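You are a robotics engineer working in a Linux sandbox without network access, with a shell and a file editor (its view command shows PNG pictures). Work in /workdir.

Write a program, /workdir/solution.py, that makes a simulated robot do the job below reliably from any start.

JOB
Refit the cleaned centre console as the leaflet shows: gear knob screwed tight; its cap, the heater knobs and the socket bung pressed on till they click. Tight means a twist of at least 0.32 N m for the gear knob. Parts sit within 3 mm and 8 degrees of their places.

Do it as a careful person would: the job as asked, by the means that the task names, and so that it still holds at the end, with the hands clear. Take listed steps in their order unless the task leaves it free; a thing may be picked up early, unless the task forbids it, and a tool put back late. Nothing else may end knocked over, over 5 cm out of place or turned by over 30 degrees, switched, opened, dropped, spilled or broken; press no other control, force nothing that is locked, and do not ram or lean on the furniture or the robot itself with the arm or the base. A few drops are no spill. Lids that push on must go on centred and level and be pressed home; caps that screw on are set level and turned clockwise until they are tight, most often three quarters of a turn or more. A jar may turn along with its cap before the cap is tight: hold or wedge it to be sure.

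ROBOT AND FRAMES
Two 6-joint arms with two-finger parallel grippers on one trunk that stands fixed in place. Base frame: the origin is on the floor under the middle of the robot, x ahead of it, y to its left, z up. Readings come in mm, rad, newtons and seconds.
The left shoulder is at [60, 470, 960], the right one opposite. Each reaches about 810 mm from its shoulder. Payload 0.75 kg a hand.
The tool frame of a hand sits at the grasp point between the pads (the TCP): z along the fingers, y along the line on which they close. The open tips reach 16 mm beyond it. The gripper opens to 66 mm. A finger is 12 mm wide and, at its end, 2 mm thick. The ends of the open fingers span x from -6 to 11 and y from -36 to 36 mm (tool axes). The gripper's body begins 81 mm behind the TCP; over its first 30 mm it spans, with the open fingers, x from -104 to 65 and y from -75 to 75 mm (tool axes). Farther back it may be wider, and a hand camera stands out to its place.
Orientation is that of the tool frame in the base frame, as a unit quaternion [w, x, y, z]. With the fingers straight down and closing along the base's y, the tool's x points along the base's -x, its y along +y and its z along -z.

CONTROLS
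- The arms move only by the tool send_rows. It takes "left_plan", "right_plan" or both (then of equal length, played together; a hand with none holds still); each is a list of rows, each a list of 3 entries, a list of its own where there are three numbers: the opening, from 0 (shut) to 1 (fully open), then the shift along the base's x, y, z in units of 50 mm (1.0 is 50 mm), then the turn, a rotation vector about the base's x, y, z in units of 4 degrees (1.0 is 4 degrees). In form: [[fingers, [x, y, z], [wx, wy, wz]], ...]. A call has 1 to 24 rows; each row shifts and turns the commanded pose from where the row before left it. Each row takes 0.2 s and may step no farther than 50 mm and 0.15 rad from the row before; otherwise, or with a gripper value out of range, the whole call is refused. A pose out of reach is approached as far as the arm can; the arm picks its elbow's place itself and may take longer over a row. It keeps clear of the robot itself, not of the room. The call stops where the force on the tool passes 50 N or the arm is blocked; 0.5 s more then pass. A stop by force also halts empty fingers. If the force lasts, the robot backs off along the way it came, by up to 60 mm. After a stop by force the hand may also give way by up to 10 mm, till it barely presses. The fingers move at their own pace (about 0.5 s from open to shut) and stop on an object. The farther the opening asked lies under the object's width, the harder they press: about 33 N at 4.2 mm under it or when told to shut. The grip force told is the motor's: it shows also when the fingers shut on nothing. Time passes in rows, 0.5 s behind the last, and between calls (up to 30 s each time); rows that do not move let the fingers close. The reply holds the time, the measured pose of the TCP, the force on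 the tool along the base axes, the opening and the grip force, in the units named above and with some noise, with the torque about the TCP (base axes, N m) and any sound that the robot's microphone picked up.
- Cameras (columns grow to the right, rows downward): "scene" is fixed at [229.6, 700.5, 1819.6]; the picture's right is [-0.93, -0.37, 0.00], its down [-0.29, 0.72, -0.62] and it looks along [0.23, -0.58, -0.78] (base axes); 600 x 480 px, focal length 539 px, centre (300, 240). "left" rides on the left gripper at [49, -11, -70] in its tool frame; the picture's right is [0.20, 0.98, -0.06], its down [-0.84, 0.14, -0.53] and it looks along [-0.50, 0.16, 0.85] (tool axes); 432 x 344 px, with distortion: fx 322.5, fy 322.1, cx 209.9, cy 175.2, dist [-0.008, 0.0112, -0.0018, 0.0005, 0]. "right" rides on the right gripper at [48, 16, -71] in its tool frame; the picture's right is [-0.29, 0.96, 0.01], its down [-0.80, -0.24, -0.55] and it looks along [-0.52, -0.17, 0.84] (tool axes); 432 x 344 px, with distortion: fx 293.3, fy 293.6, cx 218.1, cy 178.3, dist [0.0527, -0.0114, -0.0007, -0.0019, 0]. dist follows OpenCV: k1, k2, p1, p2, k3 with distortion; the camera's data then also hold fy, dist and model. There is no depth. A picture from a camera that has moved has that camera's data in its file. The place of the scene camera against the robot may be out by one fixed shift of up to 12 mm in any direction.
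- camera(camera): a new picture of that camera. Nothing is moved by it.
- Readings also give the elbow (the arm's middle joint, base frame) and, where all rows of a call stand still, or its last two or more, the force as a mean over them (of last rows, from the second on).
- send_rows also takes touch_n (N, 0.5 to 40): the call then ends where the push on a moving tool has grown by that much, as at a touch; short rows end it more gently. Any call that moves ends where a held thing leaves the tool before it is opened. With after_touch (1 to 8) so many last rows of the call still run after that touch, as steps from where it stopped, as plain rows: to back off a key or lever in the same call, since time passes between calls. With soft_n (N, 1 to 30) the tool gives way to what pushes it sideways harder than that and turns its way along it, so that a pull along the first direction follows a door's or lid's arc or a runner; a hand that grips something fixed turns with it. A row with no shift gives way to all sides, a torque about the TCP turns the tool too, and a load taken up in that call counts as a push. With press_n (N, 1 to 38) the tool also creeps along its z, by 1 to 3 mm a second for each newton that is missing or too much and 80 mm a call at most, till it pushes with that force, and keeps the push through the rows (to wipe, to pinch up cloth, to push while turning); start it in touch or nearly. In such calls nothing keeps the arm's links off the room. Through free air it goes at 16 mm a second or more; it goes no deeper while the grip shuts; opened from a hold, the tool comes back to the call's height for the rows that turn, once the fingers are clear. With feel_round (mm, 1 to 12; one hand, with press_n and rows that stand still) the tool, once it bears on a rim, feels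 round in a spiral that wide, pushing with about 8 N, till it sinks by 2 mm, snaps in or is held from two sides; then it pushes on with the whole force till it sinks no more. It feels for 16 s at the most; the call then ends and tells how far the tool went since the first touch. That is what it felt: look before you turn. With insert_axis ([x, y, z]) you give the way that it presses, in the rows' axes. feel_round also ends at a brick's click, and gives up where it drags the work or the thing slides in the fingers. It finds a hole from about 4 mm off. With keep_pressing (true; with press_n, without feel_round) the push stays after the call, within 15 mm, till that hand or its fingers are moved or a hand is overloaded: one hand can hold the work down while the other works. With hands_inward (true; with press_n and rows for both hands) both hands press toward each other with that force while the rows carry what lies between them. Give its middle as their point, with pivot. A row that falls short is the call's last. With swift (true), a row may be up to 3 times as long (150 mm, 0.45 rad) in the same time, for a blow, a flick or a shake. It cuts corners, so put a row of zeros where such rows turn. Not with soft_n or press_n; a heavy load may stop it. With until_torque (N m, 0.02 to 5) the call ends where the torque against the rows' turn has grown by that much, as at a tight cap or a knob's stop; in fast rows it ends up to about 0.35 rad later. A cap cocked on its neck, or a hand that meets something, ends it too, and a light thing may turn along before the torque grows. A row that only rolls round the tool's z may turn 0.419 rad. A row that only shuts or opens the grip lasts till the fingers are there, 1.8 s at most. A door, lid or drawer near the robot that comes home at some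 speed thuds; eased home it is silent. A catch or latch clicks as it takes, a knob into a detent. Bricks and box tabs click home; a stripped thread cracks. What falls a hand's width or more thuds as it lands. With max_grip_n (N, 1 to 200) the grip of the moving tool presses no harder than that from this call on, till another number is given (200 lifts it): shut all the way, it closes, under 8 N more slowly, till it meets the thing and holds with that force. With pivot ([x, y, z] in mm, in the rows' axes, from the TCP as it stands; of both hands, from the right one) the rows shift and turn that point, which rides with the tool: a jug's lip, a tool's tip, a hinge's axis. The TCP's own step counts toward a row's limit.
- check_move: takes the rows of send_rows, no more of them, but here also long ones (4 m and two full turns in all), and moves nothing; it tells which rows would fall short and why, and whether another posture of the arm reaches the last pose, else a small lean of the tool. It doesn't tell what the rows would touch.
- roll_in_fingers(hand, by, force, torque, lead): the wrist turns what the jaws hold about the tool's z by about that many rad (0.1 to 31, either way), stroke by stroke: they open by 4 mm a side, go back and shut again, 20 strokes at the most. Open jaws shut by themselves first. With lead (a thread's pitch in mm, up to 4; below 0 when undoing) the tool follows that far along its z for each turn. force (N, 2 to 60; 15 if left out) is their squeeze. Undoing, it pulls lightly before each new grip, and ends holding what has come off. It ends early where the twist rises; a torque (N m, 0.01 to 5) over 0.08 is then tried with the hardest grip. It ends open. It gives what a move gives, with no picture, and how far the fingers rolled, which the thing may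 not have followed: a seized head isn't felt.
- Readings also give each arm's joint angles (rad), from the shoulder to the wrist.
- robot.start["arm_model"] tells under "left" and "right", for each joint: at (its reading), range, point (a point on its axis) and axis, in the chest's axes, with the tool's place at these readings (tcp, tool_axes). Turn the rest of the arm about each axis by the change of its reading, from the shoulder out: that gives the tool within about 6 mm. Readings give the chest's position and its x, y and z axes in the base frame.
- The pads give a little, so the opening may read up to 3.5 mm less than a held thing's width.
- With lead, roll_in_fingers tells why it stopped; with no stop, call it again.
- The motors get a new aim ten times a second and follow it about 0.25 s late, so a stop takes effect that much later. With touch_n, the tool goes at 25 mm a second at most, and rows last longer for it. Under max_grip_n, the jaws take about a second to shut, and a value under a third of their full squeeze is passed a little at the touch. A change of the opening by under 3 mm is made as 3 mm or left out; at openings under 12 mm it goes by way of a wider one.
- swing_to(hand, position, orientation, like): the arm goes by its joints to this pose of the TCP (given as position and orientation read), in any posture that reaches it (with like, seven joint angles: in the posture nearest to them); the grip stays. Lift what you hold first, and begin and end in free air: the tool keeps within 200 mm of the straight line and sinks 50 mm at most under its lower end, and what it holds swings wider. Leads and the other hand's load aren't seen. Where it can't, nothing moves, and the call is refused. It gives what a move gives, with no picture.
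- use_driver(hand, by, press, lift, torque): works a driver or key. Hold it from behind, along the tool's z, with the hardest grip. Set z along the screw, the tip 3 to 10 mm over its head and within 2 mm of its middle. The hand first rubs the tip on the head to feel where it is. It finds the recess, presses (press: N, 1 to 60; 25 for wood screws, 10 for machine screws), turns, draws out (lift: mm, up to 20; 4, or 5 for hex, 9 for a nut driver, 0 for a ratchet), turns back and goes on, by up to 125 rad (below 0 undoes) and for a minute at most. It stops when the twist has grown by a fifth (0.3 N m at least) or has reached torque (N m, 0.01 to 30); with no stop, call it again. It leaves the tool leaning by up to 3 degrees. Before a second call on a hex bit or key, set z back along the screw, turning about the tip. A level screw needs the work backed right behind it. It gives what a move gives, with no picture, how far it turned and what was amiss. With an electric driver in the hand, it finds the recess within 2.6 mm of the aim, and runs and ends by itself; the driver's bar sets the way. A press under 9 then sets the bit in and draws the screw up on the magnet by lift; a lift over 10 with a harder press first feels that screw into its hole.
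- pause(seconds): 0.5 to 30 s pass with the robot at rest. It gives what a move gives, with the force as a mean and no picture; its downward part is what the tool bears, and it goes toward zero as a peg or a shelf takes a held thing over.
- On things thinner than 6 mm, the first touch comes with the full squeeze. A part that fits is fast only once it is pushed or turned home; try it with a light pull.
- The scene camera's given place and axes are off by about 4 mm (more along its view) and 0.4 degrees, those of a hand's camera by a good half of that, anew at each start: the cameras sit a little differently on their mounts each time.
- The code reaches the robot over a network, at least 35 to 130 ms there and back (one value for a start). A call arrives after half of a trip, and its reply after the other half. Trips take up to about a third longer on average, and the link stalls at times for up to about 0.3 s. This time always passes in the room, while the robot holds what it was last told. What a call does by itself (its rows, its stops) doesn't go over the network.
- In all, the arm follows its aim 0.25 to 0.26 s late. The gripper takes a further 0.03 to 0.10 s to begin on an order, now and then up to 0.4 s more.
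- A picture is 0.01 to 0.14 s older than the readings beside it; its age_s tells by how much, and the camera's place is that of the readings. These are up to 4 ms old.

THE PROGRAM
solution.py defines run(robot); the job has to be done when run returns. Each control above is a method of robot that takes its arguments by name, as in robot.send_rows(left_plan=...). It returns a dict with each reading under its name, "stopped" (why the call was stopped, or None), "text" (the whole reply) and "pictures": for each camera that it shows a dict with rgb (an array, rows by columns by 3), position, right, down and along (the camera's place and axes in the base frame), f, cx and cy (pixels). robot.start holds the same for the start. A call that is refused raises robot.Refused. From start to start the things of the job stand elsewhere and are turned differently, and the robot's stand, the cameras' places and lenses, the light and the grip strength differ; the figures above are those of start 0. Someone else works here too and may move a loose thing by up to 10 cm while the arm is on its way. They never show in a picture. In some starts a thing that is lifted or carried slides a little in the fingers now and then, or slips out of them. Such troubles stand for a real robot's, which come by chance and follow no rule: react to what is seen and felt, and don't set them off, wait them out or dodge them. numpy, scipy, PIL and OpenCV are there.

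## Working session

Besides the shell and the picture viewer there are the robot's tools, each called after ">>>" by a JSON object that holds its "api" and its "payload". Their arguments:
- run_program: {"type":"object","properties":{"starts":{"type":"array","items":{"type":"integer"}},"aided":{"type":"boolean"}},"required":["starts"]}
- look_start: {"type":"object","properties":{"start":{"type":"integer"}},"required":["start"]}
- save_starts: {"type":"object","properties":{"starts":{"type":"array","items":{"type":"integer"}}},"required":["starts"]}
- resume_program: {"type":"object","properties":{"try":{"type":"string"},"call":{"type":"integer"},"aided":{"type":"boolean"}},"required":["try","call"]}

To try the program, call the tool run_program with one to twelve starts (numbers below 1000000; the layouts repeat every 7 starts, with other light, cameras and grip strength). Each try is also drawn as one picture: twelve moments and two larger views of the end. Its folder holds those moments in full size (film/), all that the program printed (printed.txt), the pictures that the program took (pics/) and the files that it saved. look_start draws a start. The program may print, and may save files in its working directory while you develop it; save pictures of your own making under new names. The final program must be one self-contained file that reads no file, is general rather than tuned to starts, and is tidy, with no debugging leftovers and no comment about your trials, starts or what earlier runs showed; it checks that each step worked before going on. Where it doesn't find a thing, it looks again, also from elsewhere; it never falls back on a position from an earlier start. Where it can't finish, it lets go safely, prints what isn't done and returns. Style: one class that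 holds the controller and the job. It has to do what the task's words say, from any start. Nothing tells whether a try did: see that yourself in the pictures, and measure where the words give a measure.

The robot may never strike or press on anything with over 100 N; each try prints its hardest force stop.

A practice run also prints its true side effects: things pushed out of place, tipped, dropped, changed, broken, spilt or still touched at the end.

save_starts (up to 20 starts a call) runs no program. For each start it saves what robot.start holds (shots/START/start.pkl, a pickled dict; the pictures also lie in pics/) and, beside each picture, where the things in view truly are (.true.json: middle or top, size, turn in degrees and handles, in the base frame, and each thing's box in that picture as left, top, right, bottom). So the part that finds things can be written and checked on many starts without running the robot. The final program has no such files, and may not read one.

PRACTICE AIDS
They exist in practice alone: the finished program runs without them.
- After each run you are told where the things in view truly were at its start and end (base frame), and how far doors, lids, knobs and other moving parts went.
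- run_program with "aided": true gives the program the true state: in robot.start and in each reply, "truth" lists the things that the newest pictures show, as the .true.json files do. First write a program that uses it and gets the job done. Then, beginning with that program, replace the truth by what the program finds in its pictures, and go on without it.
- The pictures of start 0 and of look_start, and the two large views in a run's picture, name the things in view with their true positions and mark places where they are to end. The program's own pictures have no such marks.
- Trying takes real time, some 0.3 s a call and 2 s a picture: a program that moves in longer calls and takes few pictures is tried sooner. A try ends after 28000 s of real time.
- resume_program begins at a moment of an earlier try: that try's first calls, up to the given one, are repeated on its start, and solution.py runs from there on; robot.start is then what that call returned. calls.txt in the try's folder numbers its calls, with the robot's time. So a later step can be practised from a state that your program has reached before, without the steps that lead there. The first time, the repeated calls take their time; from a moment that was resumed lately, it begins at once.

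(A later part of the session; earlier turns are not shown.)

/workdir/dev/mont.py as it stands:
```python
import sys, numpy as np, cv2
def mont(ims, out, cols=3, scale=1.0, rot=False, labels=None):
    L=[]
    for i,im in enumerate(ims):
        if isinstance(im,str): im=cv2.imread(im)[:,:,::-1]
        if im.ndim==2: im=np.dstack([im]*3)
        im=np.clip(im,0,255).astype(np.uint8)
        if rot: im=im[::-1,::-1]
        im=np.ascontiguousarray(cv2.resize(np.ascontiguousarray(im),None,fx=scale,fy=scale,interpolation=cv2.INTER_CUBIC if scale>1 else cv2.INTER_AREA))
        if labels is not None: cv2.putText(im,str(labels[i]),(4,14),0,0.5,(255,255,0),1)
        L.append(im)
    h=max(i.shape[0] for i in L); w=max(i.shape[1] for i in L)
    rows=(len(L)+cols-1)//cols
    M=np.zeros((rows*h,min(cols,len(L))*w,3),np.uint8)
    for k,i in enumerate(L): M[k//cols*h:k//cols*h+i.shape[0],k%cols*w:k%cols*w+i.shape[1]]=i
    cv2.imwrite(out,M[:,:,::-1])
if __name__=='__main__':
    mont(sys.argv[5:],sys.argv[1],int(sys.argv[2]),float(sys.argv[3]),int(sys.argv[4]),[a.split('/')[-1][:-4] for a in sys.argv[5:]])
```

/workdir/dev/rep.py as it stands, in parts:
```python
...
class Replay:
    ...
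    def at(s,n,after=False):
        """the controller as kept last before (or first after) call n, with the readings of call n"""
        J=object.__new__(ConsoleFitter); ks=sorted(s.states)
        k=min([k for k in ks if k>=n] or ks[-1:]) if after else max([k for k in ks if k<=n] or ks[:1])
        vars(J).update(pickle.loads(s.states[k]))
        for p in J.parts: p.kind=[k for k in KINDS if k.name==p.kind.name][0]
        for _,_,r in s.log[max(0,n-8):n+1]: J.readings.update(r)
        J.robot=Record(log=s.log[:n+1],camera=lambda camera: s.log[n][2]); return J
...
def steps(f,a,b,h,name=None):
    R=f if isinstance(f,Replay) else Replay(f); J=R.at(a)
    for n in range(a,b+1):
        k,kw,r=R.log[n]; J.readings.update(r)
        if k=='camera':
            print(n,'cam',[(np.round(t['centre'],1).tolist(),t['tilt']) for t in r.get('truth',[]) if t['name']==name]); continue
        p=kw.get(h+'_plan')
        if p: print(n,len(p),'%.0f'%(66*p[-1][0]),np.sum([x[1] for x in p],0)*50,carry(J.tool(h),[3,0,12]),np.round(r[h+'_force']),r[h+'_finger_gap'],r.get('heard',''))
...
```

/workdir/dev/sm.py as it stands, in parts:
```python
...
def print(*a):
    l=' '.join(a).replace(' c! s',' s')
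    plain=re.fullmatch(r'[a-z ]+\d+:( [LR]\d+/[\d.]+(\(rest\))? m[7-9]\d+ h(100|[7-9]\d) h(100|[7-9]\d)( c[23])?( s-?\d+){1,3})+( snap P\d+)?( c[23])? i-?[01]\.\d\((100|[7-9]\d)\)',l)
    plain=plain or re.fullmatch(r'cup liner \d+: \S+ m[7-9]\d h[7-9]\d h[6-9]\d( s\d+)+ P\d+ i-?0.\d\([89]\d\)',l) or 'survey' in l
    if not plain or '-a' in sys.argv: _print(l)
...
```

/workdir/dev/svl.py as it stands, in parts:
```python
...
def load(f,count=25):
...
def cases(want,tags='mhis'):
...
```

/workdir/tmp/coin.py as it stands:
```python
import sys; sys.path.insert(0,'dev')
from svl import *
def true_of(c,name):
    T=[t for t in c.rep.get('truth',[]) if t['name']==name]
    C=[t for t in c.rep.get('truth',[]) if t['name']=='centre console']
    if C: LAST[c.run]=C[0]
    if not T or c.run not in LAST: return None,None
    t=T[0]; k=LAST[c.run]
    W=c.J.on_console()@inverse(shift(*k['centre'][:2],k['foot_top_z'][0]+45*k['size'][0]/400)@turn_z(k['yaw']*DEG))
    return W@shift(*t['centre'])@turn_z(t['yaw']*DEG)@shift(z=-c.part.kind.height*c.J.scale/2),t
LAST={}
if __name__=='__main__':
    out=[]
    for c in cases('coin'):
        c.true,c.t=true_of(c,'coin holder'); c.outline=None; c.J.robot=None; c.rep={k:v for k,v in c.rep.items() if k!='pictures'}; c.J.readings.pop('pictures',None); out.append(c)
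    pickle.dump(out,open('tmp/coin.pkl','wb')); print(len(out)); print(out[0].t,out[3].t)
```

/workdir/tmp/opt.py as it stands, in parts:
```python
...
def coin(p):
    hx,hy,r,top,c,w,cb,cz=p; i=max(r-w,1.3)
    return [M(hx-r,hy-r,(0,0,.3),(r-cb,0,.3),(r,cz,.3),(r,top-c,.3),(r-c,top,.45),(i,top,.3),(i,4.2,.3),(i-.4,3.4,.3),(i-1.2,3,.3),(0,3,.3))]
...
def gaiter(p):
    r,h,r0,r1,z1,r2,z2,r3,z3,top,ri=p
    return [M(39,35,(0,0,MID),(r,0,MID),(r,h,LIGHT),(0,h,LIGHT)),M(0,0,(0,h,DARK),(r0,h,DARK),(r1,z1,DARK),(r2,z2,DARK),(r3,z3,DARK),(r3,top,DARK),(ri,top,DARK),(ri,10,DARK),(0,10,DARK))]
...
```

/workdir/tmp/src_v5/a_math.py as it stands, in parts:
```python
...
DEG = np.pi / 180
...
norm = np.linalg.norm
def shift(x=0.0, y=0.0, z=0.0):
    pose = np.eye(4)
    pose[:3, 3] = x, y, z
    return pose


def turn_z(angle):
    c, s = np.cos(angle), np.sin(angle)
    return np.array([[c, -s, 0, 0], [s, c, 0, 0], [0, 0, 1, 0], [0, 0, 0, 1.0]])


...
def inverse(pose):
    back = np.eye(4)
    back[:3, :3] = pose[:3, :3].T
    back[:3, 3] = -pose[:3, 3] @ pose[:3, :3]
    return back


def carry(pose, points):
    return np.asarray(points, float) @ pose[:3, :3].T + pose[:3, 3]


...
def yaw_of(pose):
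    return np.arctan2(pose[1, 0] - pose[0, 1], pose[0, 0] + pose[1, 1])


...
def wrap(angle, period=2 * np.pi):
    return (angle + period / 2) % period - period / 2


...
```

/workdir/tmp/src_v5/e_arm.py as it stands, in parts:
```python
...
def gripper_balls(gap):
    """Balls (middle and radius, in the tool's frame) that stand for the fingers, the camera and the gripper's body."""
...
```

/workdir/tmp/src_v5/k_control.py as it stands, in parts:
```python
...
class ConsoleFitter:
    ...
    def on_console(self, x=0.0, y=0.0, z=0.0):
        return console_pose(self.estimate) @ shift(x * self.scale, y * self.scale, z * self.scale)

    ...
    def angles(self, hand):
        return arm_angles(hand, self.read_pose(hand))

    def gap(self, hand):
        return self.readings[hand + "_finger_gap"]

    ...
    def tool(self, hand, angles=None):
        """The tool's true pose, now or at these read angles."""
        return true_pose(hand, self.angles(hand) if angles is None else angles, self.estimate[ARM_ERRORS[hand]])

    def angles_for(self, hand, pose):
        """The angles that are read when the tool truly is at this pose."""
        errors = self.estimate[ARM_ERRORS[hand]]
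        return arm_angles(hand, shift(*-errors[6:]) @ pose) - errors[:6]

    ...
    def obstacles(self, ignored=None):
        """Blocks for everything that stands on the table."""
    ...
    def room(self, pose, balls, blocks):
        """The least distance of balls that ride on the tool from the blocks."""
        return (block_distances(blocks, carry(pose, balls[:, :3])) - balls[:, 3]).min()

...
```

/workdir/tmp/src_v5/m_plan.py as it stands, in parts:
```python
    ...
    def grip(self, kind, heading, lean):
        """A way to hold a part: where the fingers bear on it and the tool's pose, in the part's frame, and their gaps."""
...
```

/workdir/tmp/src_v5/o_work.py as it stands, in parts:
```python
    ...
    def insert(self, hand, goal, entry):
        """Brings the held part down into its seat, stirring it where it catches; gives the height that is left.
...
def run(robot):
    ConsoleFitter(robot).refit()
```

```bash
cd /workdir && cat > tmp/t.py <<'E'
import sys; sys.path.insert(0,'dev')
from rep import *
R=Replay('029_start35')
for n in (728,742,765,782,815,846,888,902,940,955,981):
    T={t['name']:t for t in R.log[n][2]['truth']}; g=T.get('gear gaiter'); c=T.get('centre console')
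    if g and c:
        C=shift(*c['centre'])@turn_z(c['yaw']*DEG); print(n,carry(inverse(C),g['centre'])+[35*c['size'][0]/400,0,0],g['yaw'],c['yaw'],g['size'],g['tilt'],c['centre'])
mont([f'runs/029_start35/o{n}.jpg' for n in ('0742h','0765h','0815i','0902h','0940i','0981i')],'tmp/m.png',3)
steps(R,746,765,'right')
C=pickle.load(open('tmp/coin.pkl','rb')); print({c.run[-2:]:(np.round(np.array(c.t['size'])/c.J.scale,1).tolist()) for c in C if c.t})
E
python tmp/t.py
```

```text
728 [344.94   2.71 -34.  ] -100.0 -80.0 [91.0, 82.0, 58.0] 0 [549.0, -69.0, 805.0]
742 [  0.32   0.52 103.  ] -80.0 -80.0 [91.0, 82.0, 58.0] 0 [549.0, -69.0, 805.0]
765 [ 0.32  0.52 30.  ] -84.0 -80.0 [91.0, 82.0, 58.0] 1 [549.0, -69.0, 805.0]
782 [ 1.31  0.34 23.  ] -84.0 -80.0 [91.0, 82.0, 58.0] 0 [549.0, -69.0, 805.0]
815 [-0.51  1.01 14.  ] -85.0 -81.0 [91.0, 82.0, 58.0] 0 [551.0, -68.0, 805.0]
846 [-0.51  1.01 14.  ] -88.0 -81.0 [91.0, 82.0, 58.0] 0 [551.0, -68.0, 805.0]
888 [ 0.16 -1.13 28.  ] -73.0 -81.0 [91.0, 82.0, 58.0] 1 [551.0, -68.0, 805.0]
902 [ 0.32 -0.14 24.  ] -72.0 -81.0 [91.0, 82.0, 58.0] 1 [551.0, -68.0, 805.0]
940 [ 0.16 -1.13 14.  ] -72.0 -81.0 [91.0, 82.0, 58.0] 0 [551.0, -68.0, 805.0]
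955 [  0.47   0.85 105.  ] -79.0 -81.0 [91.0, 82.0, 58.0] 1 [551.0, -68.0, 805.0]
981 [-0.67  0.02  8.  ] -80.0 -81.0 [91.0, 82.0, 58.0] 0 [551.0, -68.0, 805.0]
746 1 0 [  0.75  -0.62 -10.92] [541.84 -31.62 927.76] [18. 16.  0.] 27.0 
747 4 0 [  0.39   1.84 -53.78] [540.3  -31.14 894.63] [2. 2. 2.] 27.0 
748 1 0 [ 1.26  0.43 -5.32] [540.49 -30.67 889.23] [-4. -2.  2.] 27.0 
749 1 0 [ 1.22  0.14 -2.35] [541.96 -29.98 884.03] [-6. -5.  1.] 27.0 
750 1 0 [ 0.37 -0.44 -0.02] [544.3  -30.26 884.31] [3. 2. 1.] 27.0 
751 1 0 [-1.27 -0.39 -0.68] [541.33 -31.34 881.27] [-9. -9. -0.] 27.0 
752 1 0 [ 0.47  0.6  -3.07] [542.94 -29.44 882.01] [-1. -2.  2.] 27.0 
753 1 0 [-0.24 -0.67 -3.86] [542.16 -29.46 878.71] [4. 2. 2.] 27.0 
754 1 0 [ 0.   0.  -3.5] [542.02 -29.65 875.43] [2. 1. 1.] 27.0 
755 1 0 [ 0.  0. -8.] [541.85 -29.79 867.93] [1. 1. 3.] 27.0 
756 1 0 [ 0.  0. -8.] [541.98 -30.02 859.93] [1. 1. 4.] 27.0 
757 1 0 [ 0.  0. -8.] [541.71 -30.16 852.03] [1. 0. 3.] 27.0 
758 1 0 [ 0.  0. -8.] [541.89 -30.21 842.72] [-0.  1.  3.] 27.0 
759 1 0 [ 0.   0.  -3.5] [541.8  -29.82 840.42] [-4. -4.  4.] 27.0 
760 1 0 [ 0.   0.  -3.5] [541.9  -29.82 840.32] [-7. -6.  7.] 27.0 
761 1 0 [ 0.   0.  -3.5] [542.63 -30.32 840.02] [ 0.  0. 13.] 27.0 
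762 9 0 [-0.  0.  0.] [542.96 -30.52 839.82] [-1. -3. 12.] 27.0 
763 9 0 [0. 0. 0.] [543.24 -30.11 839.84] [-6. -6. 10.] 27.0 
764 2 0 [ 7.34  0.3  44.6 ] [543.12 -30.1  854.98] [-8. -6. -5.] 27.0 
765 cam []
{'23': [34.1, 100.4, 28.4], '24': [33.8, 100.4, 28.5], '25': [34.1, 100.1, 27.9], '26': [34.0, 99.9, 27.8], '27': [34.3, 99.6, 27.9], '28': [34.3, 100.1, 27.8], '29': [33.5, 99.6, 28.5], '30': [34.1, 100.3, 28.4], '31': [33.7, 100.0, 28.4], '33': [34.0, 100.0, 27.8], '34': [34.2, 99.5, 27.8], '32': [34.1, 100.1, 27.9], '35': [34.3, 100.1, 27.8], '36': [33.5, 99.5, 28.4], '37': [34.0, 100.2, 28.4], '38': [33.8, 100.3, 28.5], '39': [34.0, 99.9, 28.0], '40': [33.9, 99.8, 27.8]}
```

View /workdir/tmp/m.png

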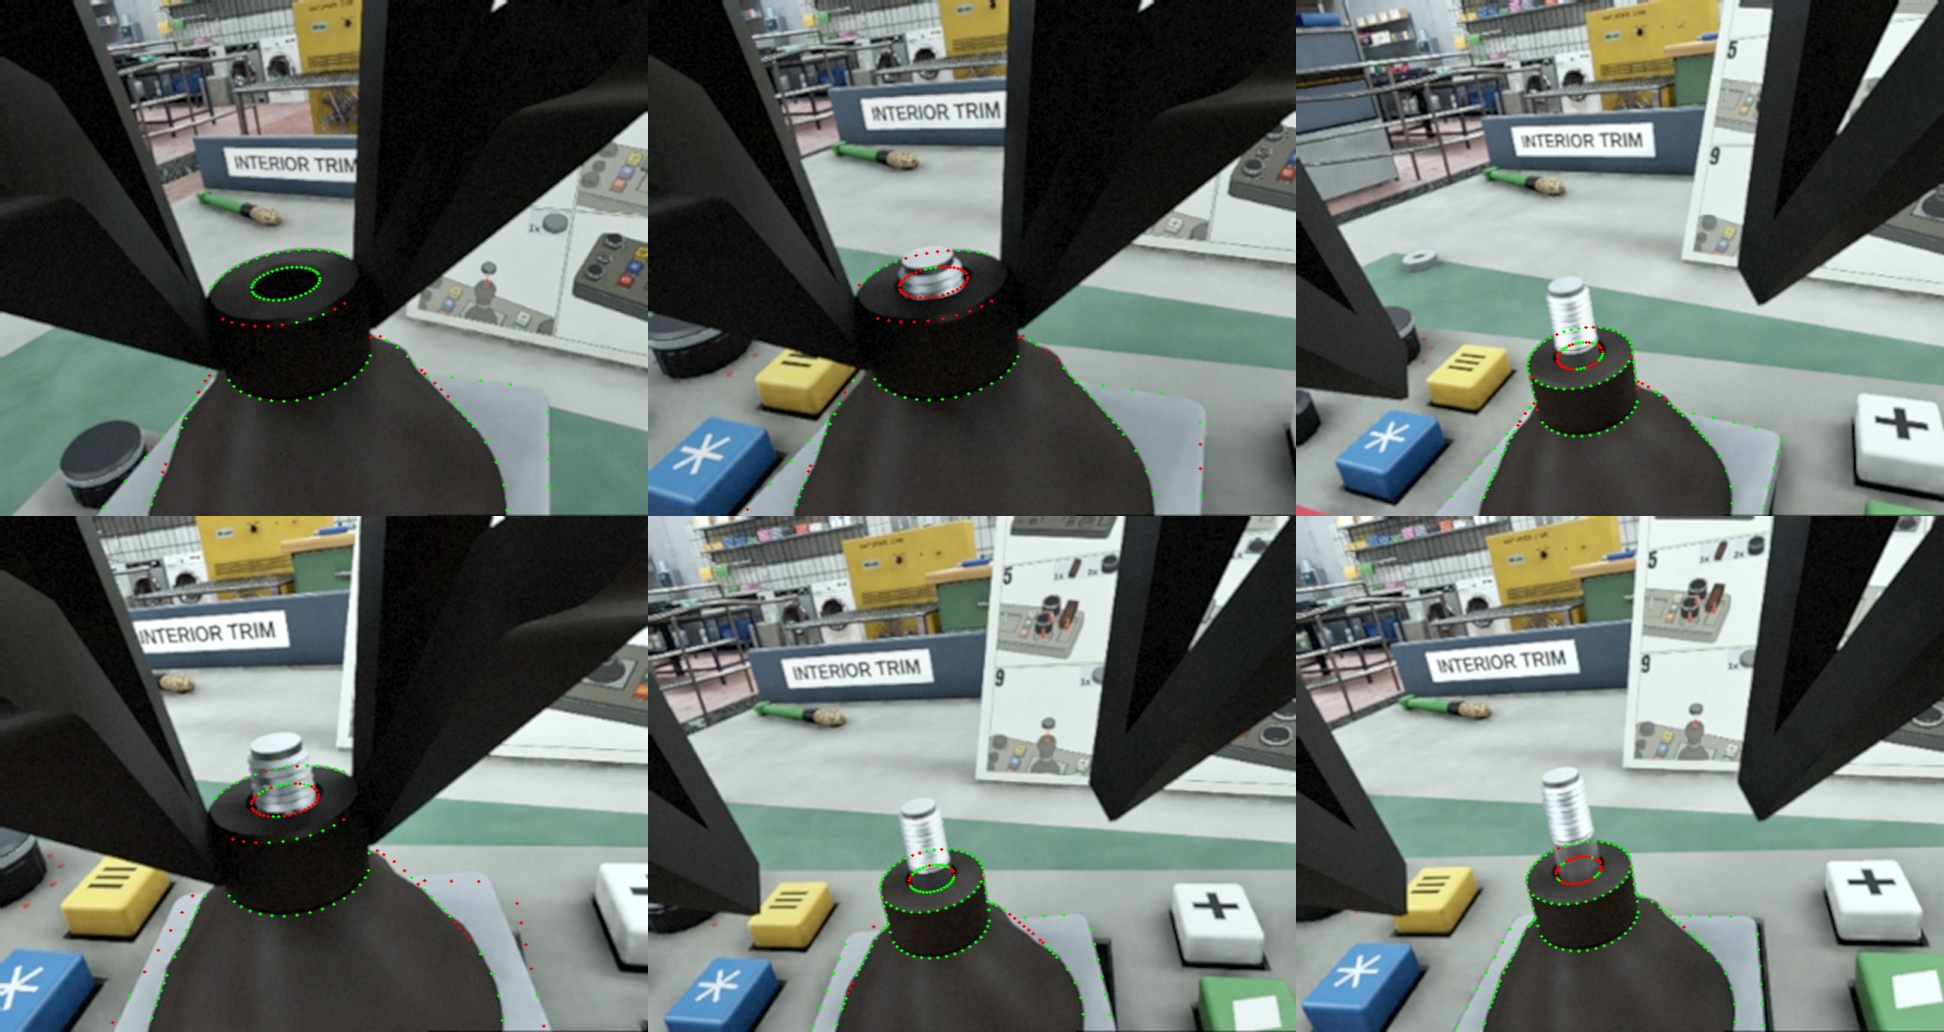

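```bash
cd /workdir && cat > tmp/t.py <<'E'
import sys; sys.path.insert(0,'dev'); sys.path.insert(0,'tmp')
from svl import *
from coin import true_of
out=[]; rows={}
for c in cases('gaiter'):
    c.true,c.t=true_of(c,'gear gaiter'); J=c.J; a=J.arms[c.hand]
    if c.tag=='h':
        e=None if c.true is None else wrap(yaw_of(inverse(J.tool(c.hand)@a.hold)@c.true),np.pi)/DEG
        rows.setdefault((round(a.grip.heading/DEG%180,1),c.run[2:],round(a.grip.lean/DEG)),[]).append('%.1f/%s'%(J.gap(c.hand)-25.6*J.scale,e if e is None else '%.0f'%e))
    c.outline=None; c.J.robot=None; c.rep={k:v for k,v in c.rep.items() if k!='pictures'}; c.J.readings.pop('pictures',None); out.append(c)
pickle.dump(out,open('tmp/gaiter.pkl','wb'))
for k in sorted(rows): print(k,'mod30 %.0f mod22.5 %.0f mod45 %.0f mod36 %.0f'%(k[0]%30,k[0]%22.5,k[0]%45,k[0]%36),' '.join(rows[k]))
E
python tmp/t.py
```

```text
(np.float64(107.9), '9_start36', 12) mod30 18 mod22.5 18 mod45 18 mod36 36 -0.9/-1 -0.9/-1
(np.float64(108.2), '9_start29', 12) mod30 18 mod22.5 18 mod45 18 mod36 0 -1.3/1 -1.3/1
(np.float64(113.2), '8_start34', 28) mod30 23 mod22.5 1 mod45 23 mod36 5 -0.7/1 -0.7/1
(np.float64(115.2), '8_start34', 28) mod30 25 mod22.5 3 mod45 25 mod36 7 -0.7/-1 -0.7/2
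(np.float64(115.6), '9_start35', 28) mod30 26 mod22.5 3 mod45 26 mod36 8 -0.3/1 -0.3/2
(np.float64(116.1), '9_start35', 28) mod30 26 mod22.5 4 mod45 26 mod36 8 -0.3/1 -1.1/8 -1.1/8 -1.1/9
(np.float64(119.2), '8_start31', 4) mod30 29 mod22.5 7 mod45 29 mod36 11 -0.5/0 -0.5/0
(np.float64(122.9), '8_start34', 28) mod30 3 mod22.5 10 mod45 33 mod36 15 -0.7/-1 -0.7/-1
(np.float64(123.1), '9_start34', 28) mod30 3 mod22.5 11 mod45 33 mod36 15 -0.9/-1 -0.9/-1
(np.float64(123.2), '9_start27', 28) mod30 3 mod22.5 11 mod45 33 mod36 15 -0.7/-0 -0.7/-1
(np.float64(123.3), '8_start27', 28) mod30 3 mod22.5 11 mod45 33 mod36 15 -0.7/-0 -0.7/-1 -1.0/-9
(np.float64(124.9), '9_start37', 36) mod30 5 mod22.5 12 mod45 35 mod36 17 -0.5/0 -0.5/0
(np.float64(125.0), '8_start23', 36) mod30 5 mod22.5 12 mod45 35 mod36 17 -0.6/-0 -0.6/-0
(np.float64(125.4), '8_start28', 28) mod30 5 mod22.5 13 mod45 35 mod36 17 -0.6/-0 -0.6/0
(np.float64(125.5), '9_start35', 28) mod30 6 mod22.5 13 mod45 36 mod36 18 -0.2/-1 -0.2/-0 -0.6/-4 -0.6/-4
(np.float64(133.9), '9_start31', 8) mod30 14 mod22.5 21 mod45 44 mod36 26 -0.8/0 -0.8/0
(np.float64(134.1), '8_start24', 8) mod30 14 mod22.5 22 mod45 44 mod36 26 -1.2/1 -1.2/-0
(np.float64(134.1), '9_start38', 8) mod30 14 mod22.5 22 mod45 44 mod36 26 -1.2/-1 -1.2/-0
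(np.float64(137.4), '9_start26', 24) mod30 17 mod22.5 2 mod45 2 mod36 29 -1.3/-0 -1.3/-0
(np.float64(137.6), '8_start26', 28) mod30 18 mod22.5 3 mod45 3 mod36 30 -1.3/0 -1.3/-0
(np.float64(137.6), '8_start33', 28) mod30 18 mod22.5 3 mod45 3 mod36 30 -1.0/1 -1.0/-0
(np.float64(140.1), '8_start30', 36) mod30 20 mod22.5 5 mod45 5 mod36 32 -1.0/1 -1.0/-0
(np.float64(156.8), '9_start32', 36) mod30 7 mod22.5 22 mod45 22 mod36 13 -0.6/-1 -0.6/-0
(np.float64(157.1), '8_start25', 36) mod30 7 mod22.5 22 mod45 22 mod36 13 -0.9/-0 -0.9/0
(np.float64(157.2), '9_start39', 36) mod30 7 mod22.5 22 mod45 22 mod36 13 -0.9/1 -0.9/-0
```

```bash
cd /workdir && cat > tmp/t.py <<'E'
import re,glob,numpy as np
for f in sorted(glob.glob('runs/02[5-9]_*/trace.txt'),key=lambda f:(int(f.split('start')[1].split('/')[0])%7,f)):
    P=[]
    for l in open(f):
        m=re.match(r'   ([a-z ]+) False \[(.*?)\]',l)
        if m:
            p=np.array(m[2].split(),float); P.append((round(min(np.hypot(p[0]-60,p[1]-y) for y in (470,-470))),m[1],int(p[2])))
    print(f[5:-10],int(f.split('start')[1].split('/')[0])%7,sorted(P)[::-1][:3])
E
python tmp/t.py; ls shots | tr '\n' ' '
```

```text
025_start7 0 [(713, 'socket bung', 740), (701, 'collar', 740), (684, 'gear knob', 740)]
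026_start14 0 [(714, 'socket bung', 740), (702, 'collar', 740), (685, 'gear knob', 740)]
027_start21 0 [(714, 'socket bung', 740), (701, 'collar', 740), (685, 'gear knob', 740)]
028_start28 0 [(713, 'socket bung', 740), (702, 'collar', 740), (685, 'gear knob', 740)]
029_start35 0 [(714, 'socket bung', 739), (701, 'collar', 739), (684, 'gear knob', 739)]
025_start8 1 [(706, 'gear knob', 730), (677, 'knob cap', 730), (564, 'socket bung', 729)]
026_start15 1 [(707, 'gear knob', 729), (679, 'knob cap', 730), (564, 'socket bung', 729)]
027_start22 1 [(708, 'gear knob', 729), (678, 'knob cap', 729), (563, 'socket bung', 729)]
028_start29 1 [(707, 'gear knob', 729), (677, 'knob cap', 730), (562, 'socket bung', 730)]
029_start29 1 [(707, 'gear knob', 729), (676, 'knob cap', 730), (564, 'socket bung', 730)]
029_start36 1 [(706, 'gear knob', 731), (678, 'knob cap', 730), (563, 'socket bung', 730)]
025_start2 2 [(699, 'gear knob', 740), (692, 'socket bung', 740), (644, 'collar', 740)]
026_start2 2 [(699, 'gear knob', 740), (691, 'socket bung', 740), (643, 'collar', 740)]
027_start16 2 [(696, 'gear knob', 740), (691, 'socket bung', 739), (644, 'collar', 740)]
028_start23 2 [(698, 'gear knob', 739), (692, 'socket bung', 740), (645, 'collar', 740)]
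028_start30 2 [(698, 'gear knob', 739), (692, 'socket bung', 739), (644, 'collar', 739)]
029_start37 2 [(697, 'gear knob', 740), (692, 'socket bung', 740), (644, 'collar', 740)]
025_start3 3 [(714, 'collar', 734), (689, 'socket bung', 734), (671, 'knob cap', 734)]
026_start3 3 [(714, 'collar', 735), (689, 'socket bung', 736), (670, 'knob cap', 735)]
027_start17 3 [(714, 'collar', 734), (688, 'socket bung', 734), (671, 'knob cap', 734)]
028_start24 3 [(714, 'collar', 735), (689, 'socket bung', 735), (670, 'knob cap', 734)]
028_start31 3 [(714, 'collar', 735), (689, 'socket bung', 735), (671, 'knob cap', 734)]
029_start31 3 [(714, 'collar', 734), (688, 'socket bung', 735), (672, 'knob cap', 734)]
029_start38 3 [(713, 'collar', 735), (688, 'socket bung', 735), (670, 'knob cap', 735)]
025_start4 4 [(736, 'socket bung', 742), (693, 'heater knob', 742), (661, 'gear knob', 742)]
026_start4 4 [(737, 'socket bung', 742), (692, 'heater knob', 742), (662, 'gear knob', 742)]
027_start18 4 [(737, 'socket bung', 741), (692, 'heater knob', 742), (662, 'gear knob', 742)]
028_start25 4 [(736, 'socket bung', 742), (692, 'heater knob', 742), (661, 'gear knob', 742)]
028_start32 4 [(737, 'socket bung', 741), (693, 'heater knob', 741), (662, 'gear knob', 742)]
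029_start32 4 [(738, 'socket bung', 741), (693, 'heater knob', 742), (661, 'gear knob', 742)]
029_start39 4 [(755, 'knob cap', 742), (729, 'socket bung', 742), (660, 'gear knob', 743)]
025_start5 5 [(674, 'knob cap', 748), (631, 'socket bung', 749), (626, 'gear knob', 748)]
026_start5 5 [(676, 'knob cap', 748), (631, 'socket bung', 749), (628, 'gear knob', 749)]
027_start19 5 [(676, 'knob cap', 749), (630, 'socket bung', 749), (627, 'gear knob', 749)]
028_start26 5 [(675, 'knob cap', 748), (631, 'socket bung', 748), (627, 'gear knob', 748)]
028_start33 5 [(676, 'knob cap', 749), (629, 'socket bung', 749), (628, 'gear knob', 749)]
029_start26 5 [(675, 'knob cap', 749), (631, 'socket bung', 749), (626, 'gear knob', 748)]
029_start40 5 [(677, 'knob cap', 749), (629, 'socket bung', 749), (628, 'gear knob', 749)]
026_start13 6 [(685, 'knob cap', 730), (649, 'gear knob', 729), (618, 'collar', 729)]
027_start20 6 [(686, 'knob cap', 730), (650, 'gear knob', 729), (619, 'collar', 729)]
028_start27 6 [(684, 'knob cap', 730), (650, 'gear knob', 730), (618, 'collar', 730)]
028_start34 6 [(685, 'knob cap', 732), (650, 'gear knob', 731), (617, 'collar', 731)]
029_start27 6 [(686, 'knob cap', 730), (650, 'gear knob', 730), (618, 'collar', 730)]
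029_start34 6 [(686, 'knob cap', 729), (650, 'gear knob', 729), (618, 'collar', 729)]
0 1 10 11 12 13 14 15 16 17 18 19 2 3 4 5 6 7 8 9 
```

```bash
cd /workdir && cat > tmp/t.py <<'E'
import sys; sys.path.insert(0,'dev')
from rep import *
D={}
for f in ('029_start32','029_start39'):
    R=Replay(f); T={}
    for k,kw,r in R.log[:90]:
        for t in r.get('truth',[]):
            key=t['name']
            if not any(norm(np.array(t['centre'])-u['centre'])<15 for u in T.get(key,[])): T.setdefault(key,[]).append(t)
    D[f]=T; J=R.at(2000); print(J.estimate[:9]/([DEG]*6+[1]*3),J.estimate[15:24]/([DEG]*6+[1]*3),J.estimate[30:],J.scale)
for k in T: print(k,[[(t['centre'],t['yaw']) for t in D[f].get(k,[])] for f in D])
E
python tmp/t.py | sed 's/\.0//g'
```

```text
[ 0.73 -09 -0.22 -1.93 -0.21  0.24 -01  2.23  0.69] [-1.29 -05 -0.79  4.47 -0.3   0.84  0.35 -2.36 -0.79] [537.83 -10.15 787.65  -1.79   0.97] 0.9687140563159183
[ 0.8   08 -0.53 -1.98 -09  0.16 -1.38  2.72  0.74] [-1.2  -08 -0.64  4.51 -0.47  0.65  0.76 -2.91 -0.84] [526.97 -125 788.88  -1.76   1.  ] 1000658272487981
centre console [[([521, -13, 800], -101)], [([521, -13, 801], -100)]]
red switch [[([483, 301, 755], -80)], [([486, 324, 755], -73)]]
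blue switch [[([365, 231, 755], -118)], [([427, 225, 755], -89)]]
green switch [[([384, 312, 755], -123)], [([390, 313, 755], -72)]]
orange switch [[([415, 217, 755], -96)], [([491, 245, 755], -103)]]
white switch [[([503, 344, 755], -81)], [([372, 374, 755], -93)]]
yellow switch [[([414, 414, 755], -79)], [([406, 441, 755], -48)]]
cup liner [[([493, -314, 766], -74), ([506, -438, 766], -46)], [([493, -314, 766], -74), ([506, -438, 766], -46)]]
coin holder [[([619, -435, 756], -90)], [([619, -435, 756], -90)]]
gear gaiter [[([587, -311, 769], -81)], [([587, -311, 769], -81)]]
gaiter collar [[([647, 392, 747], -94)], [([628, 360, 747], -62)]]
gear knob [[([686, -283, 765], -115)], [([686, -283, 765], -115)]]
knob cap [[([675, -363, 750], -101)], [([797, -351, 750], -53)]]
heater knob [[([678, 161, 752], -48), ([586, 262, 752], -66)], [([667, 288, 752], -74), ([496, 398, 752], -98)]]
```

>>> {"api": "save_starts", "payload": {"starts": [1000,1001,1002,1003,1004,1005,1006,50007,50008,50009,50010,50011,50012,50013,900014,900015,900016,900017,900018,900019]}}

```text
shots/1000: start.pkl, pics/000_scene.true.json, pics/000_right.true.json, pics/000_left.true.json
shots/1001: start.pkl, pics/000_scene.true.json, pics/000_right.true.json, pics/000_left.true.json
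shots/1002: start.pkl, pics/000_scene.true.json, pics/000_right.true.json, pics/000_left.true.json
shots/1003: start.pkl, pics/000_scene.true.json, pics/000_right.true.json, pics/000_left.true.json
shots/1004: start.pkl, pics/000_scene.true.json, pics/000_right.true.json, pics/000_left.true.json
shots/1005: start.pkl, pics/000_scene.true.json, pics/000_right.true.json, pics/000_left.true.json
shots/1006: start.pkl, pics/000_scene.true.json, pics/000_right.true.json, pics/000_left.true.json
shots/50007: start.pkl, pics/000_scene.true.json, pics/000_right.true.json, pics/000_left.true.json
shots/50008: start.pkl, pics/000_scene.true.json, pics/000_right.true.json, pics/000_left.true.json
shots/50009: start.pkl, pics/000_scene.true.json, pics/000_right.true.json, pics/000_left.true.json
shots/50010: start.pkl, pics/000_scene.true.json, pics/000_right.true.json, pics/000_left.true.json
shots/50011: start.pkl, pics/000_scene.true.json, pics/000_right.true.json, pics/000_left.true.json
shots/50012: start.pkl, pics/000_scene.true.json, pics/000_right.true.json, pics/000_left.true.json
shots/50013: start.pkl, pics/000_scene.true.json, pics/000_right.true.json, pics/000_left.true.json
shots/900014: start.pkl, pics/000_scene.true.json, pics/000_right.true.json, pics/000_left.true.json
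shots/900015: start.pkl, pics/000_scene.true.json, pics/000_right.true.json, pics/000_left.true.json
shots/900016: start.pkl, pics/000_scene.true.json, pics/000_right.true.json, pics/000_left.true.json
shots/900017: start.pkl, pics/000_scene.true.json, pics/000_right.true.json, pics/000_left.true.json
shots/900018: start.pkl, pics/000_scene.true.json, pics/000_right.true.json, pics/000_left.true.json
shots/900019: start.pkl, pics/000_scene.true.json, pics/000_right.true.json, pics/000_left.true.json
```

```bash
cd /workdir && cat > tmp/lay.py <<'E'
import json,glob,numpy as np,os
G={}
for s in sorted(map(int,os.listdir('shots'))):
    T=[]
    for f in glob.glob(f'shots/{s}/pics/*.true.json'):
        d=json.load(open(f)); T+=d if isinstance(d,list) else d.get('things',d.get('truth'))
    c=[t for t in T if t['name']=='centre console'][0]
    P=sorted({(round(min(np.hypot(t['centre'][0]-60,t['centre'][1]-y) for y in (470,-470))),t['name']) for t in T if 'centre' in t and any(w in t['name'] for w in ('knob','bung','collar','switch','liner','holder','gaiter'))})[::-1][:3]
    G.setdefault((s%7,tuple(c['centre']),c['size'][0],tuple(P)),[]).append(s)
for k in sorted(G): print(k,G[k])
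E
python tmp/lay.py
```

```text
(0, (547.0, -70.0, 805.0), 432.0, ((702, 'gaiter collar'), (683, 'gear knob'), (646, 'knob cap'))) [7, 14, 900018]
(0, (547.0, -69.0, 805.0), 432.0, ((702, 'gaiter collar'), (683, 'gear knob'), (646, 'knob cap'))) [0, 1001, 50008]
(1, (504.0, -127.0, 789.0), 394.0, ((696, 'gear knob'), (666, 'knob cap'), (558, 'gaiter collar'))) [1, 8, 15, 1002, 50009, 900019]
(2, (584.0, -61.0, 803.0), 423.0, ((703, 'gear knob'), (645, 'gaiter collar'), (625, 'knob cap'))) [2, 9, 16, 1003, 50010]
(3, (522.0, -181.0, 791.0), 379.0, ((713, 'gaiter collar'), (668, 'knob cap'), (584, 'orange switch'))) [3, 1004]
(3, (522.0, -181.0, 791.0), 379.0, ((713, 'gaiter collar'), (668, 'knob cap'), (585, 'orange switch'))) [10, 17, 50011, 900014]
(4, (521.0, -13.0, 800.0), 388.0, ((691, 'heater knob'), (653, 'gear knob'), (624, 'knob cap'))) [4, 11, 18, 1005, 50012, 900015]
(5, (497.0, -20.0, 805.0), 388.0, ((681, 'knob cap'), (631, 'gear knob'), (558, 'gaiter collar'))) [19, 1006, 900016]
(5, (497.0, -20.0, 805.0), 388.0, ((681, 'knob cap'), (631, 'gear knob'), (559, 'gaiter collar'))) [5, 12, 50013]
(6, (533.0, -30.0, 785.0), 373.0, ((689, 'knob cap'), (652, 'gear knob'), (614, 'gaiter collar'))) [6, 13, 1000, 50007, 900017]
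```

```bash
cd /workdir && grep -n "putback" -B7 runs/029_start38/trace.txt | cut -c1-170 | head -40; cat > tmp/t.py <<'E'
import sys; sys.path.insert(0,'dev')
from rep import *
np.set_printoptions(precision=2)
R=Replay('029_start38')
for l in R.trace:
    if 'putback' in l:
        n=int(l.split('putback')[1]); J=R.at(n); h=[h for h in J.arms if J.arms[h].part][0]; a=J.arms[h]
        seat=J.on_console(*a.part.seat); end=seat@turn_z(yaw_of(inverse(seat)@J.tool(h)@a.hold)); P=shift(z=17)@end@inverse(a.hold)
        print(n,h,J.angles(h),J.angles_for(h,P),J.room(P,gripper_balls(J.gap(h)),J.obstacles()))
print(R.log[0][2]['arm_model']['right'])
E
python tmp/t.py | cut -c1-1200
```

```text
175-    creep 551 False 6 3.4 [0.6 0.3 0.4]
176-  route 553 left lean 40 cost 7.6 entry 10.4 [593.  -23.1 777.4] 1.7s
177-    measure 555 True [ 0.   0.   0.3  0.1  0.1 -0. ] 0.83 0.83 0.83 seen 1.00 TRUE-est [ 0.2 -0.9 -0.9] tilt 0
178-    creep 563 True 7 1.7 [0.7 0.4 0.5]
179-    hold 566 True [-0.4  0.1 -0.3  0.2 -0.4  0. ] 0.79 0.80 0.80 seen 0.70 gap 30.8/31.2 TRUE-est [ 0.6 -0.3 -1. ] tilt 0
180-    hold 570 True [-0.   0.  -0.1  0.1  0.1  0. ] 0.74 0.75 0.75 seen 0.70 gap 30.8/31.2 TRUE-est [ 0.9 -0.3  0.6] tilt 1
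181-    console 570 True [-0.3  0.2 -0.1] sup 0.93 n 110 
182:NOTE putback570
--
185-    insert 580 left -0.5
186-  route 591 left lean 40 cost 7.6 entry 10.4 [593.  -23.3 777.5] 1.7s
187-    measure 595 True [-0.1  0.6 -0.6 -0.1 -0.1  0. ] 0.76 0.76 0.76 seen 1.00 TRUE-est [ 0.8 -1.1 -0.3] tilt 0
188-    creep 602 True 6 2.2 [-0.3 -0.7  0.6]
189-    hold 605 True [-0.1  0.  -0.  -0.  -0.4 -0. ] 0.86 0.88 0.88 seen 0.67 gap 31.0/31.2 TRUE-est [ 0.7 -0.6 -0.9] tilt 1
190-    hold 608 True [-0.   0.  -0.1  0.1 -0.2 -0. ] 0.73 0.77 0.77 seen 0.67 gap 30.5/31.2 TRUE-est [ 1.5 -0.3  0.1] tilt 0
191-    console 608 True [-0.  -0.  -0.1] sup 0.91 n 109 
192:NOTE putback608
--
195-    insert 618 left 0.3
196-  route 626 left lean 40 cost 7.6 entry 10.4 [593.1 -23.3 777.4] 1.7s
197-    measure 630 True [ 0.4 -0.4 -0.2 -0.   0.1 -0. ] 0.82 0.82 0.36 seen 1.00 TRUE-est [ 1.3 -0.5 -1.1] tilt 0
198-    creep 639 True 8 2.1 [0.1 1.1 0.9]
199-    hold 642 True [-0.1  0.1 -0.3  0.2 -0.1  0. ] 0.79 0.81 0.80 seen 0.67 gap 30.5/31.2 TRUE-est [ 1.2  0.2 -1.1] tilt 0
200-    hold 646 True [ 0.  -0.  -0.   0.1 -0.1  0. ] 0.71 0.75 0.75 seen 0.69 gap 30.5/31.2 TRUE-est [ 1.5 -0.9  0.1] tilt 1
201-    console 646 True [-0.   0.1  0. ] sup 0.91 n 102 
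202:NOTE putback646
570 left [-0.79  1.19  0.51  0.14  0.75 -0.05] [-0.79  1.2   0.5   0.14  0.75 -0.05] 17.573313676791454
608 left [-0.79  1.22  0.44  0.13  0.82 -0.02] [-0.79  1.22  0.45  0.12  0.79 -0.02] 17.569794732673834
646 left [-0.79  1.19  0.5   0.15  0.77 -0.07] [-0.79  1.21  0.49  0.15  0.76 -0.07] 17.38020527862913
{'at': [0.69883, 0.09163, 0.0, 1.42506, 0.00035, 1.64742, 0.69447], 'range': [[-3.05433, 3.05433], [-1.81514, 1.22173], [0.0, 0.0], [0.03491, 3.10669], [-3.05433, 3.05433], [-1.8326, 2.19911], [-3.05433, 3.05433]], 'point': [[60.0, -470.0, -48.1], [60.0, -470.0, 0.0], [60.0, -470.0, 0.0], [126.4, -414.2, 293.3], [279.3, -285.7, 304.1], [355.8, -221.5, 309.6], [353.9, -223.0, 204.8]], 'axis': [[0.0, 0.0, 1.0], [-0.6433, 0.7656, 0.0], [0.0, 0.0, 0.0], [-0.6433, 0.7656, 0.0], [0.7645, 0.6423, 0.0542], [-0.6433, 0.7656, 0.0004], [-0.0174, -0.014, -0.9998]], 'slides': [False, False, False, False, False, False, False], 'tcp': [352.4, -224.3, 109.9], 'tool_axes': [[-0.9999, -0.0035, 0.0166], [-0.0037, 0.9999, -0.014], [-0.0166, -0.014, -0.9998]]}
```

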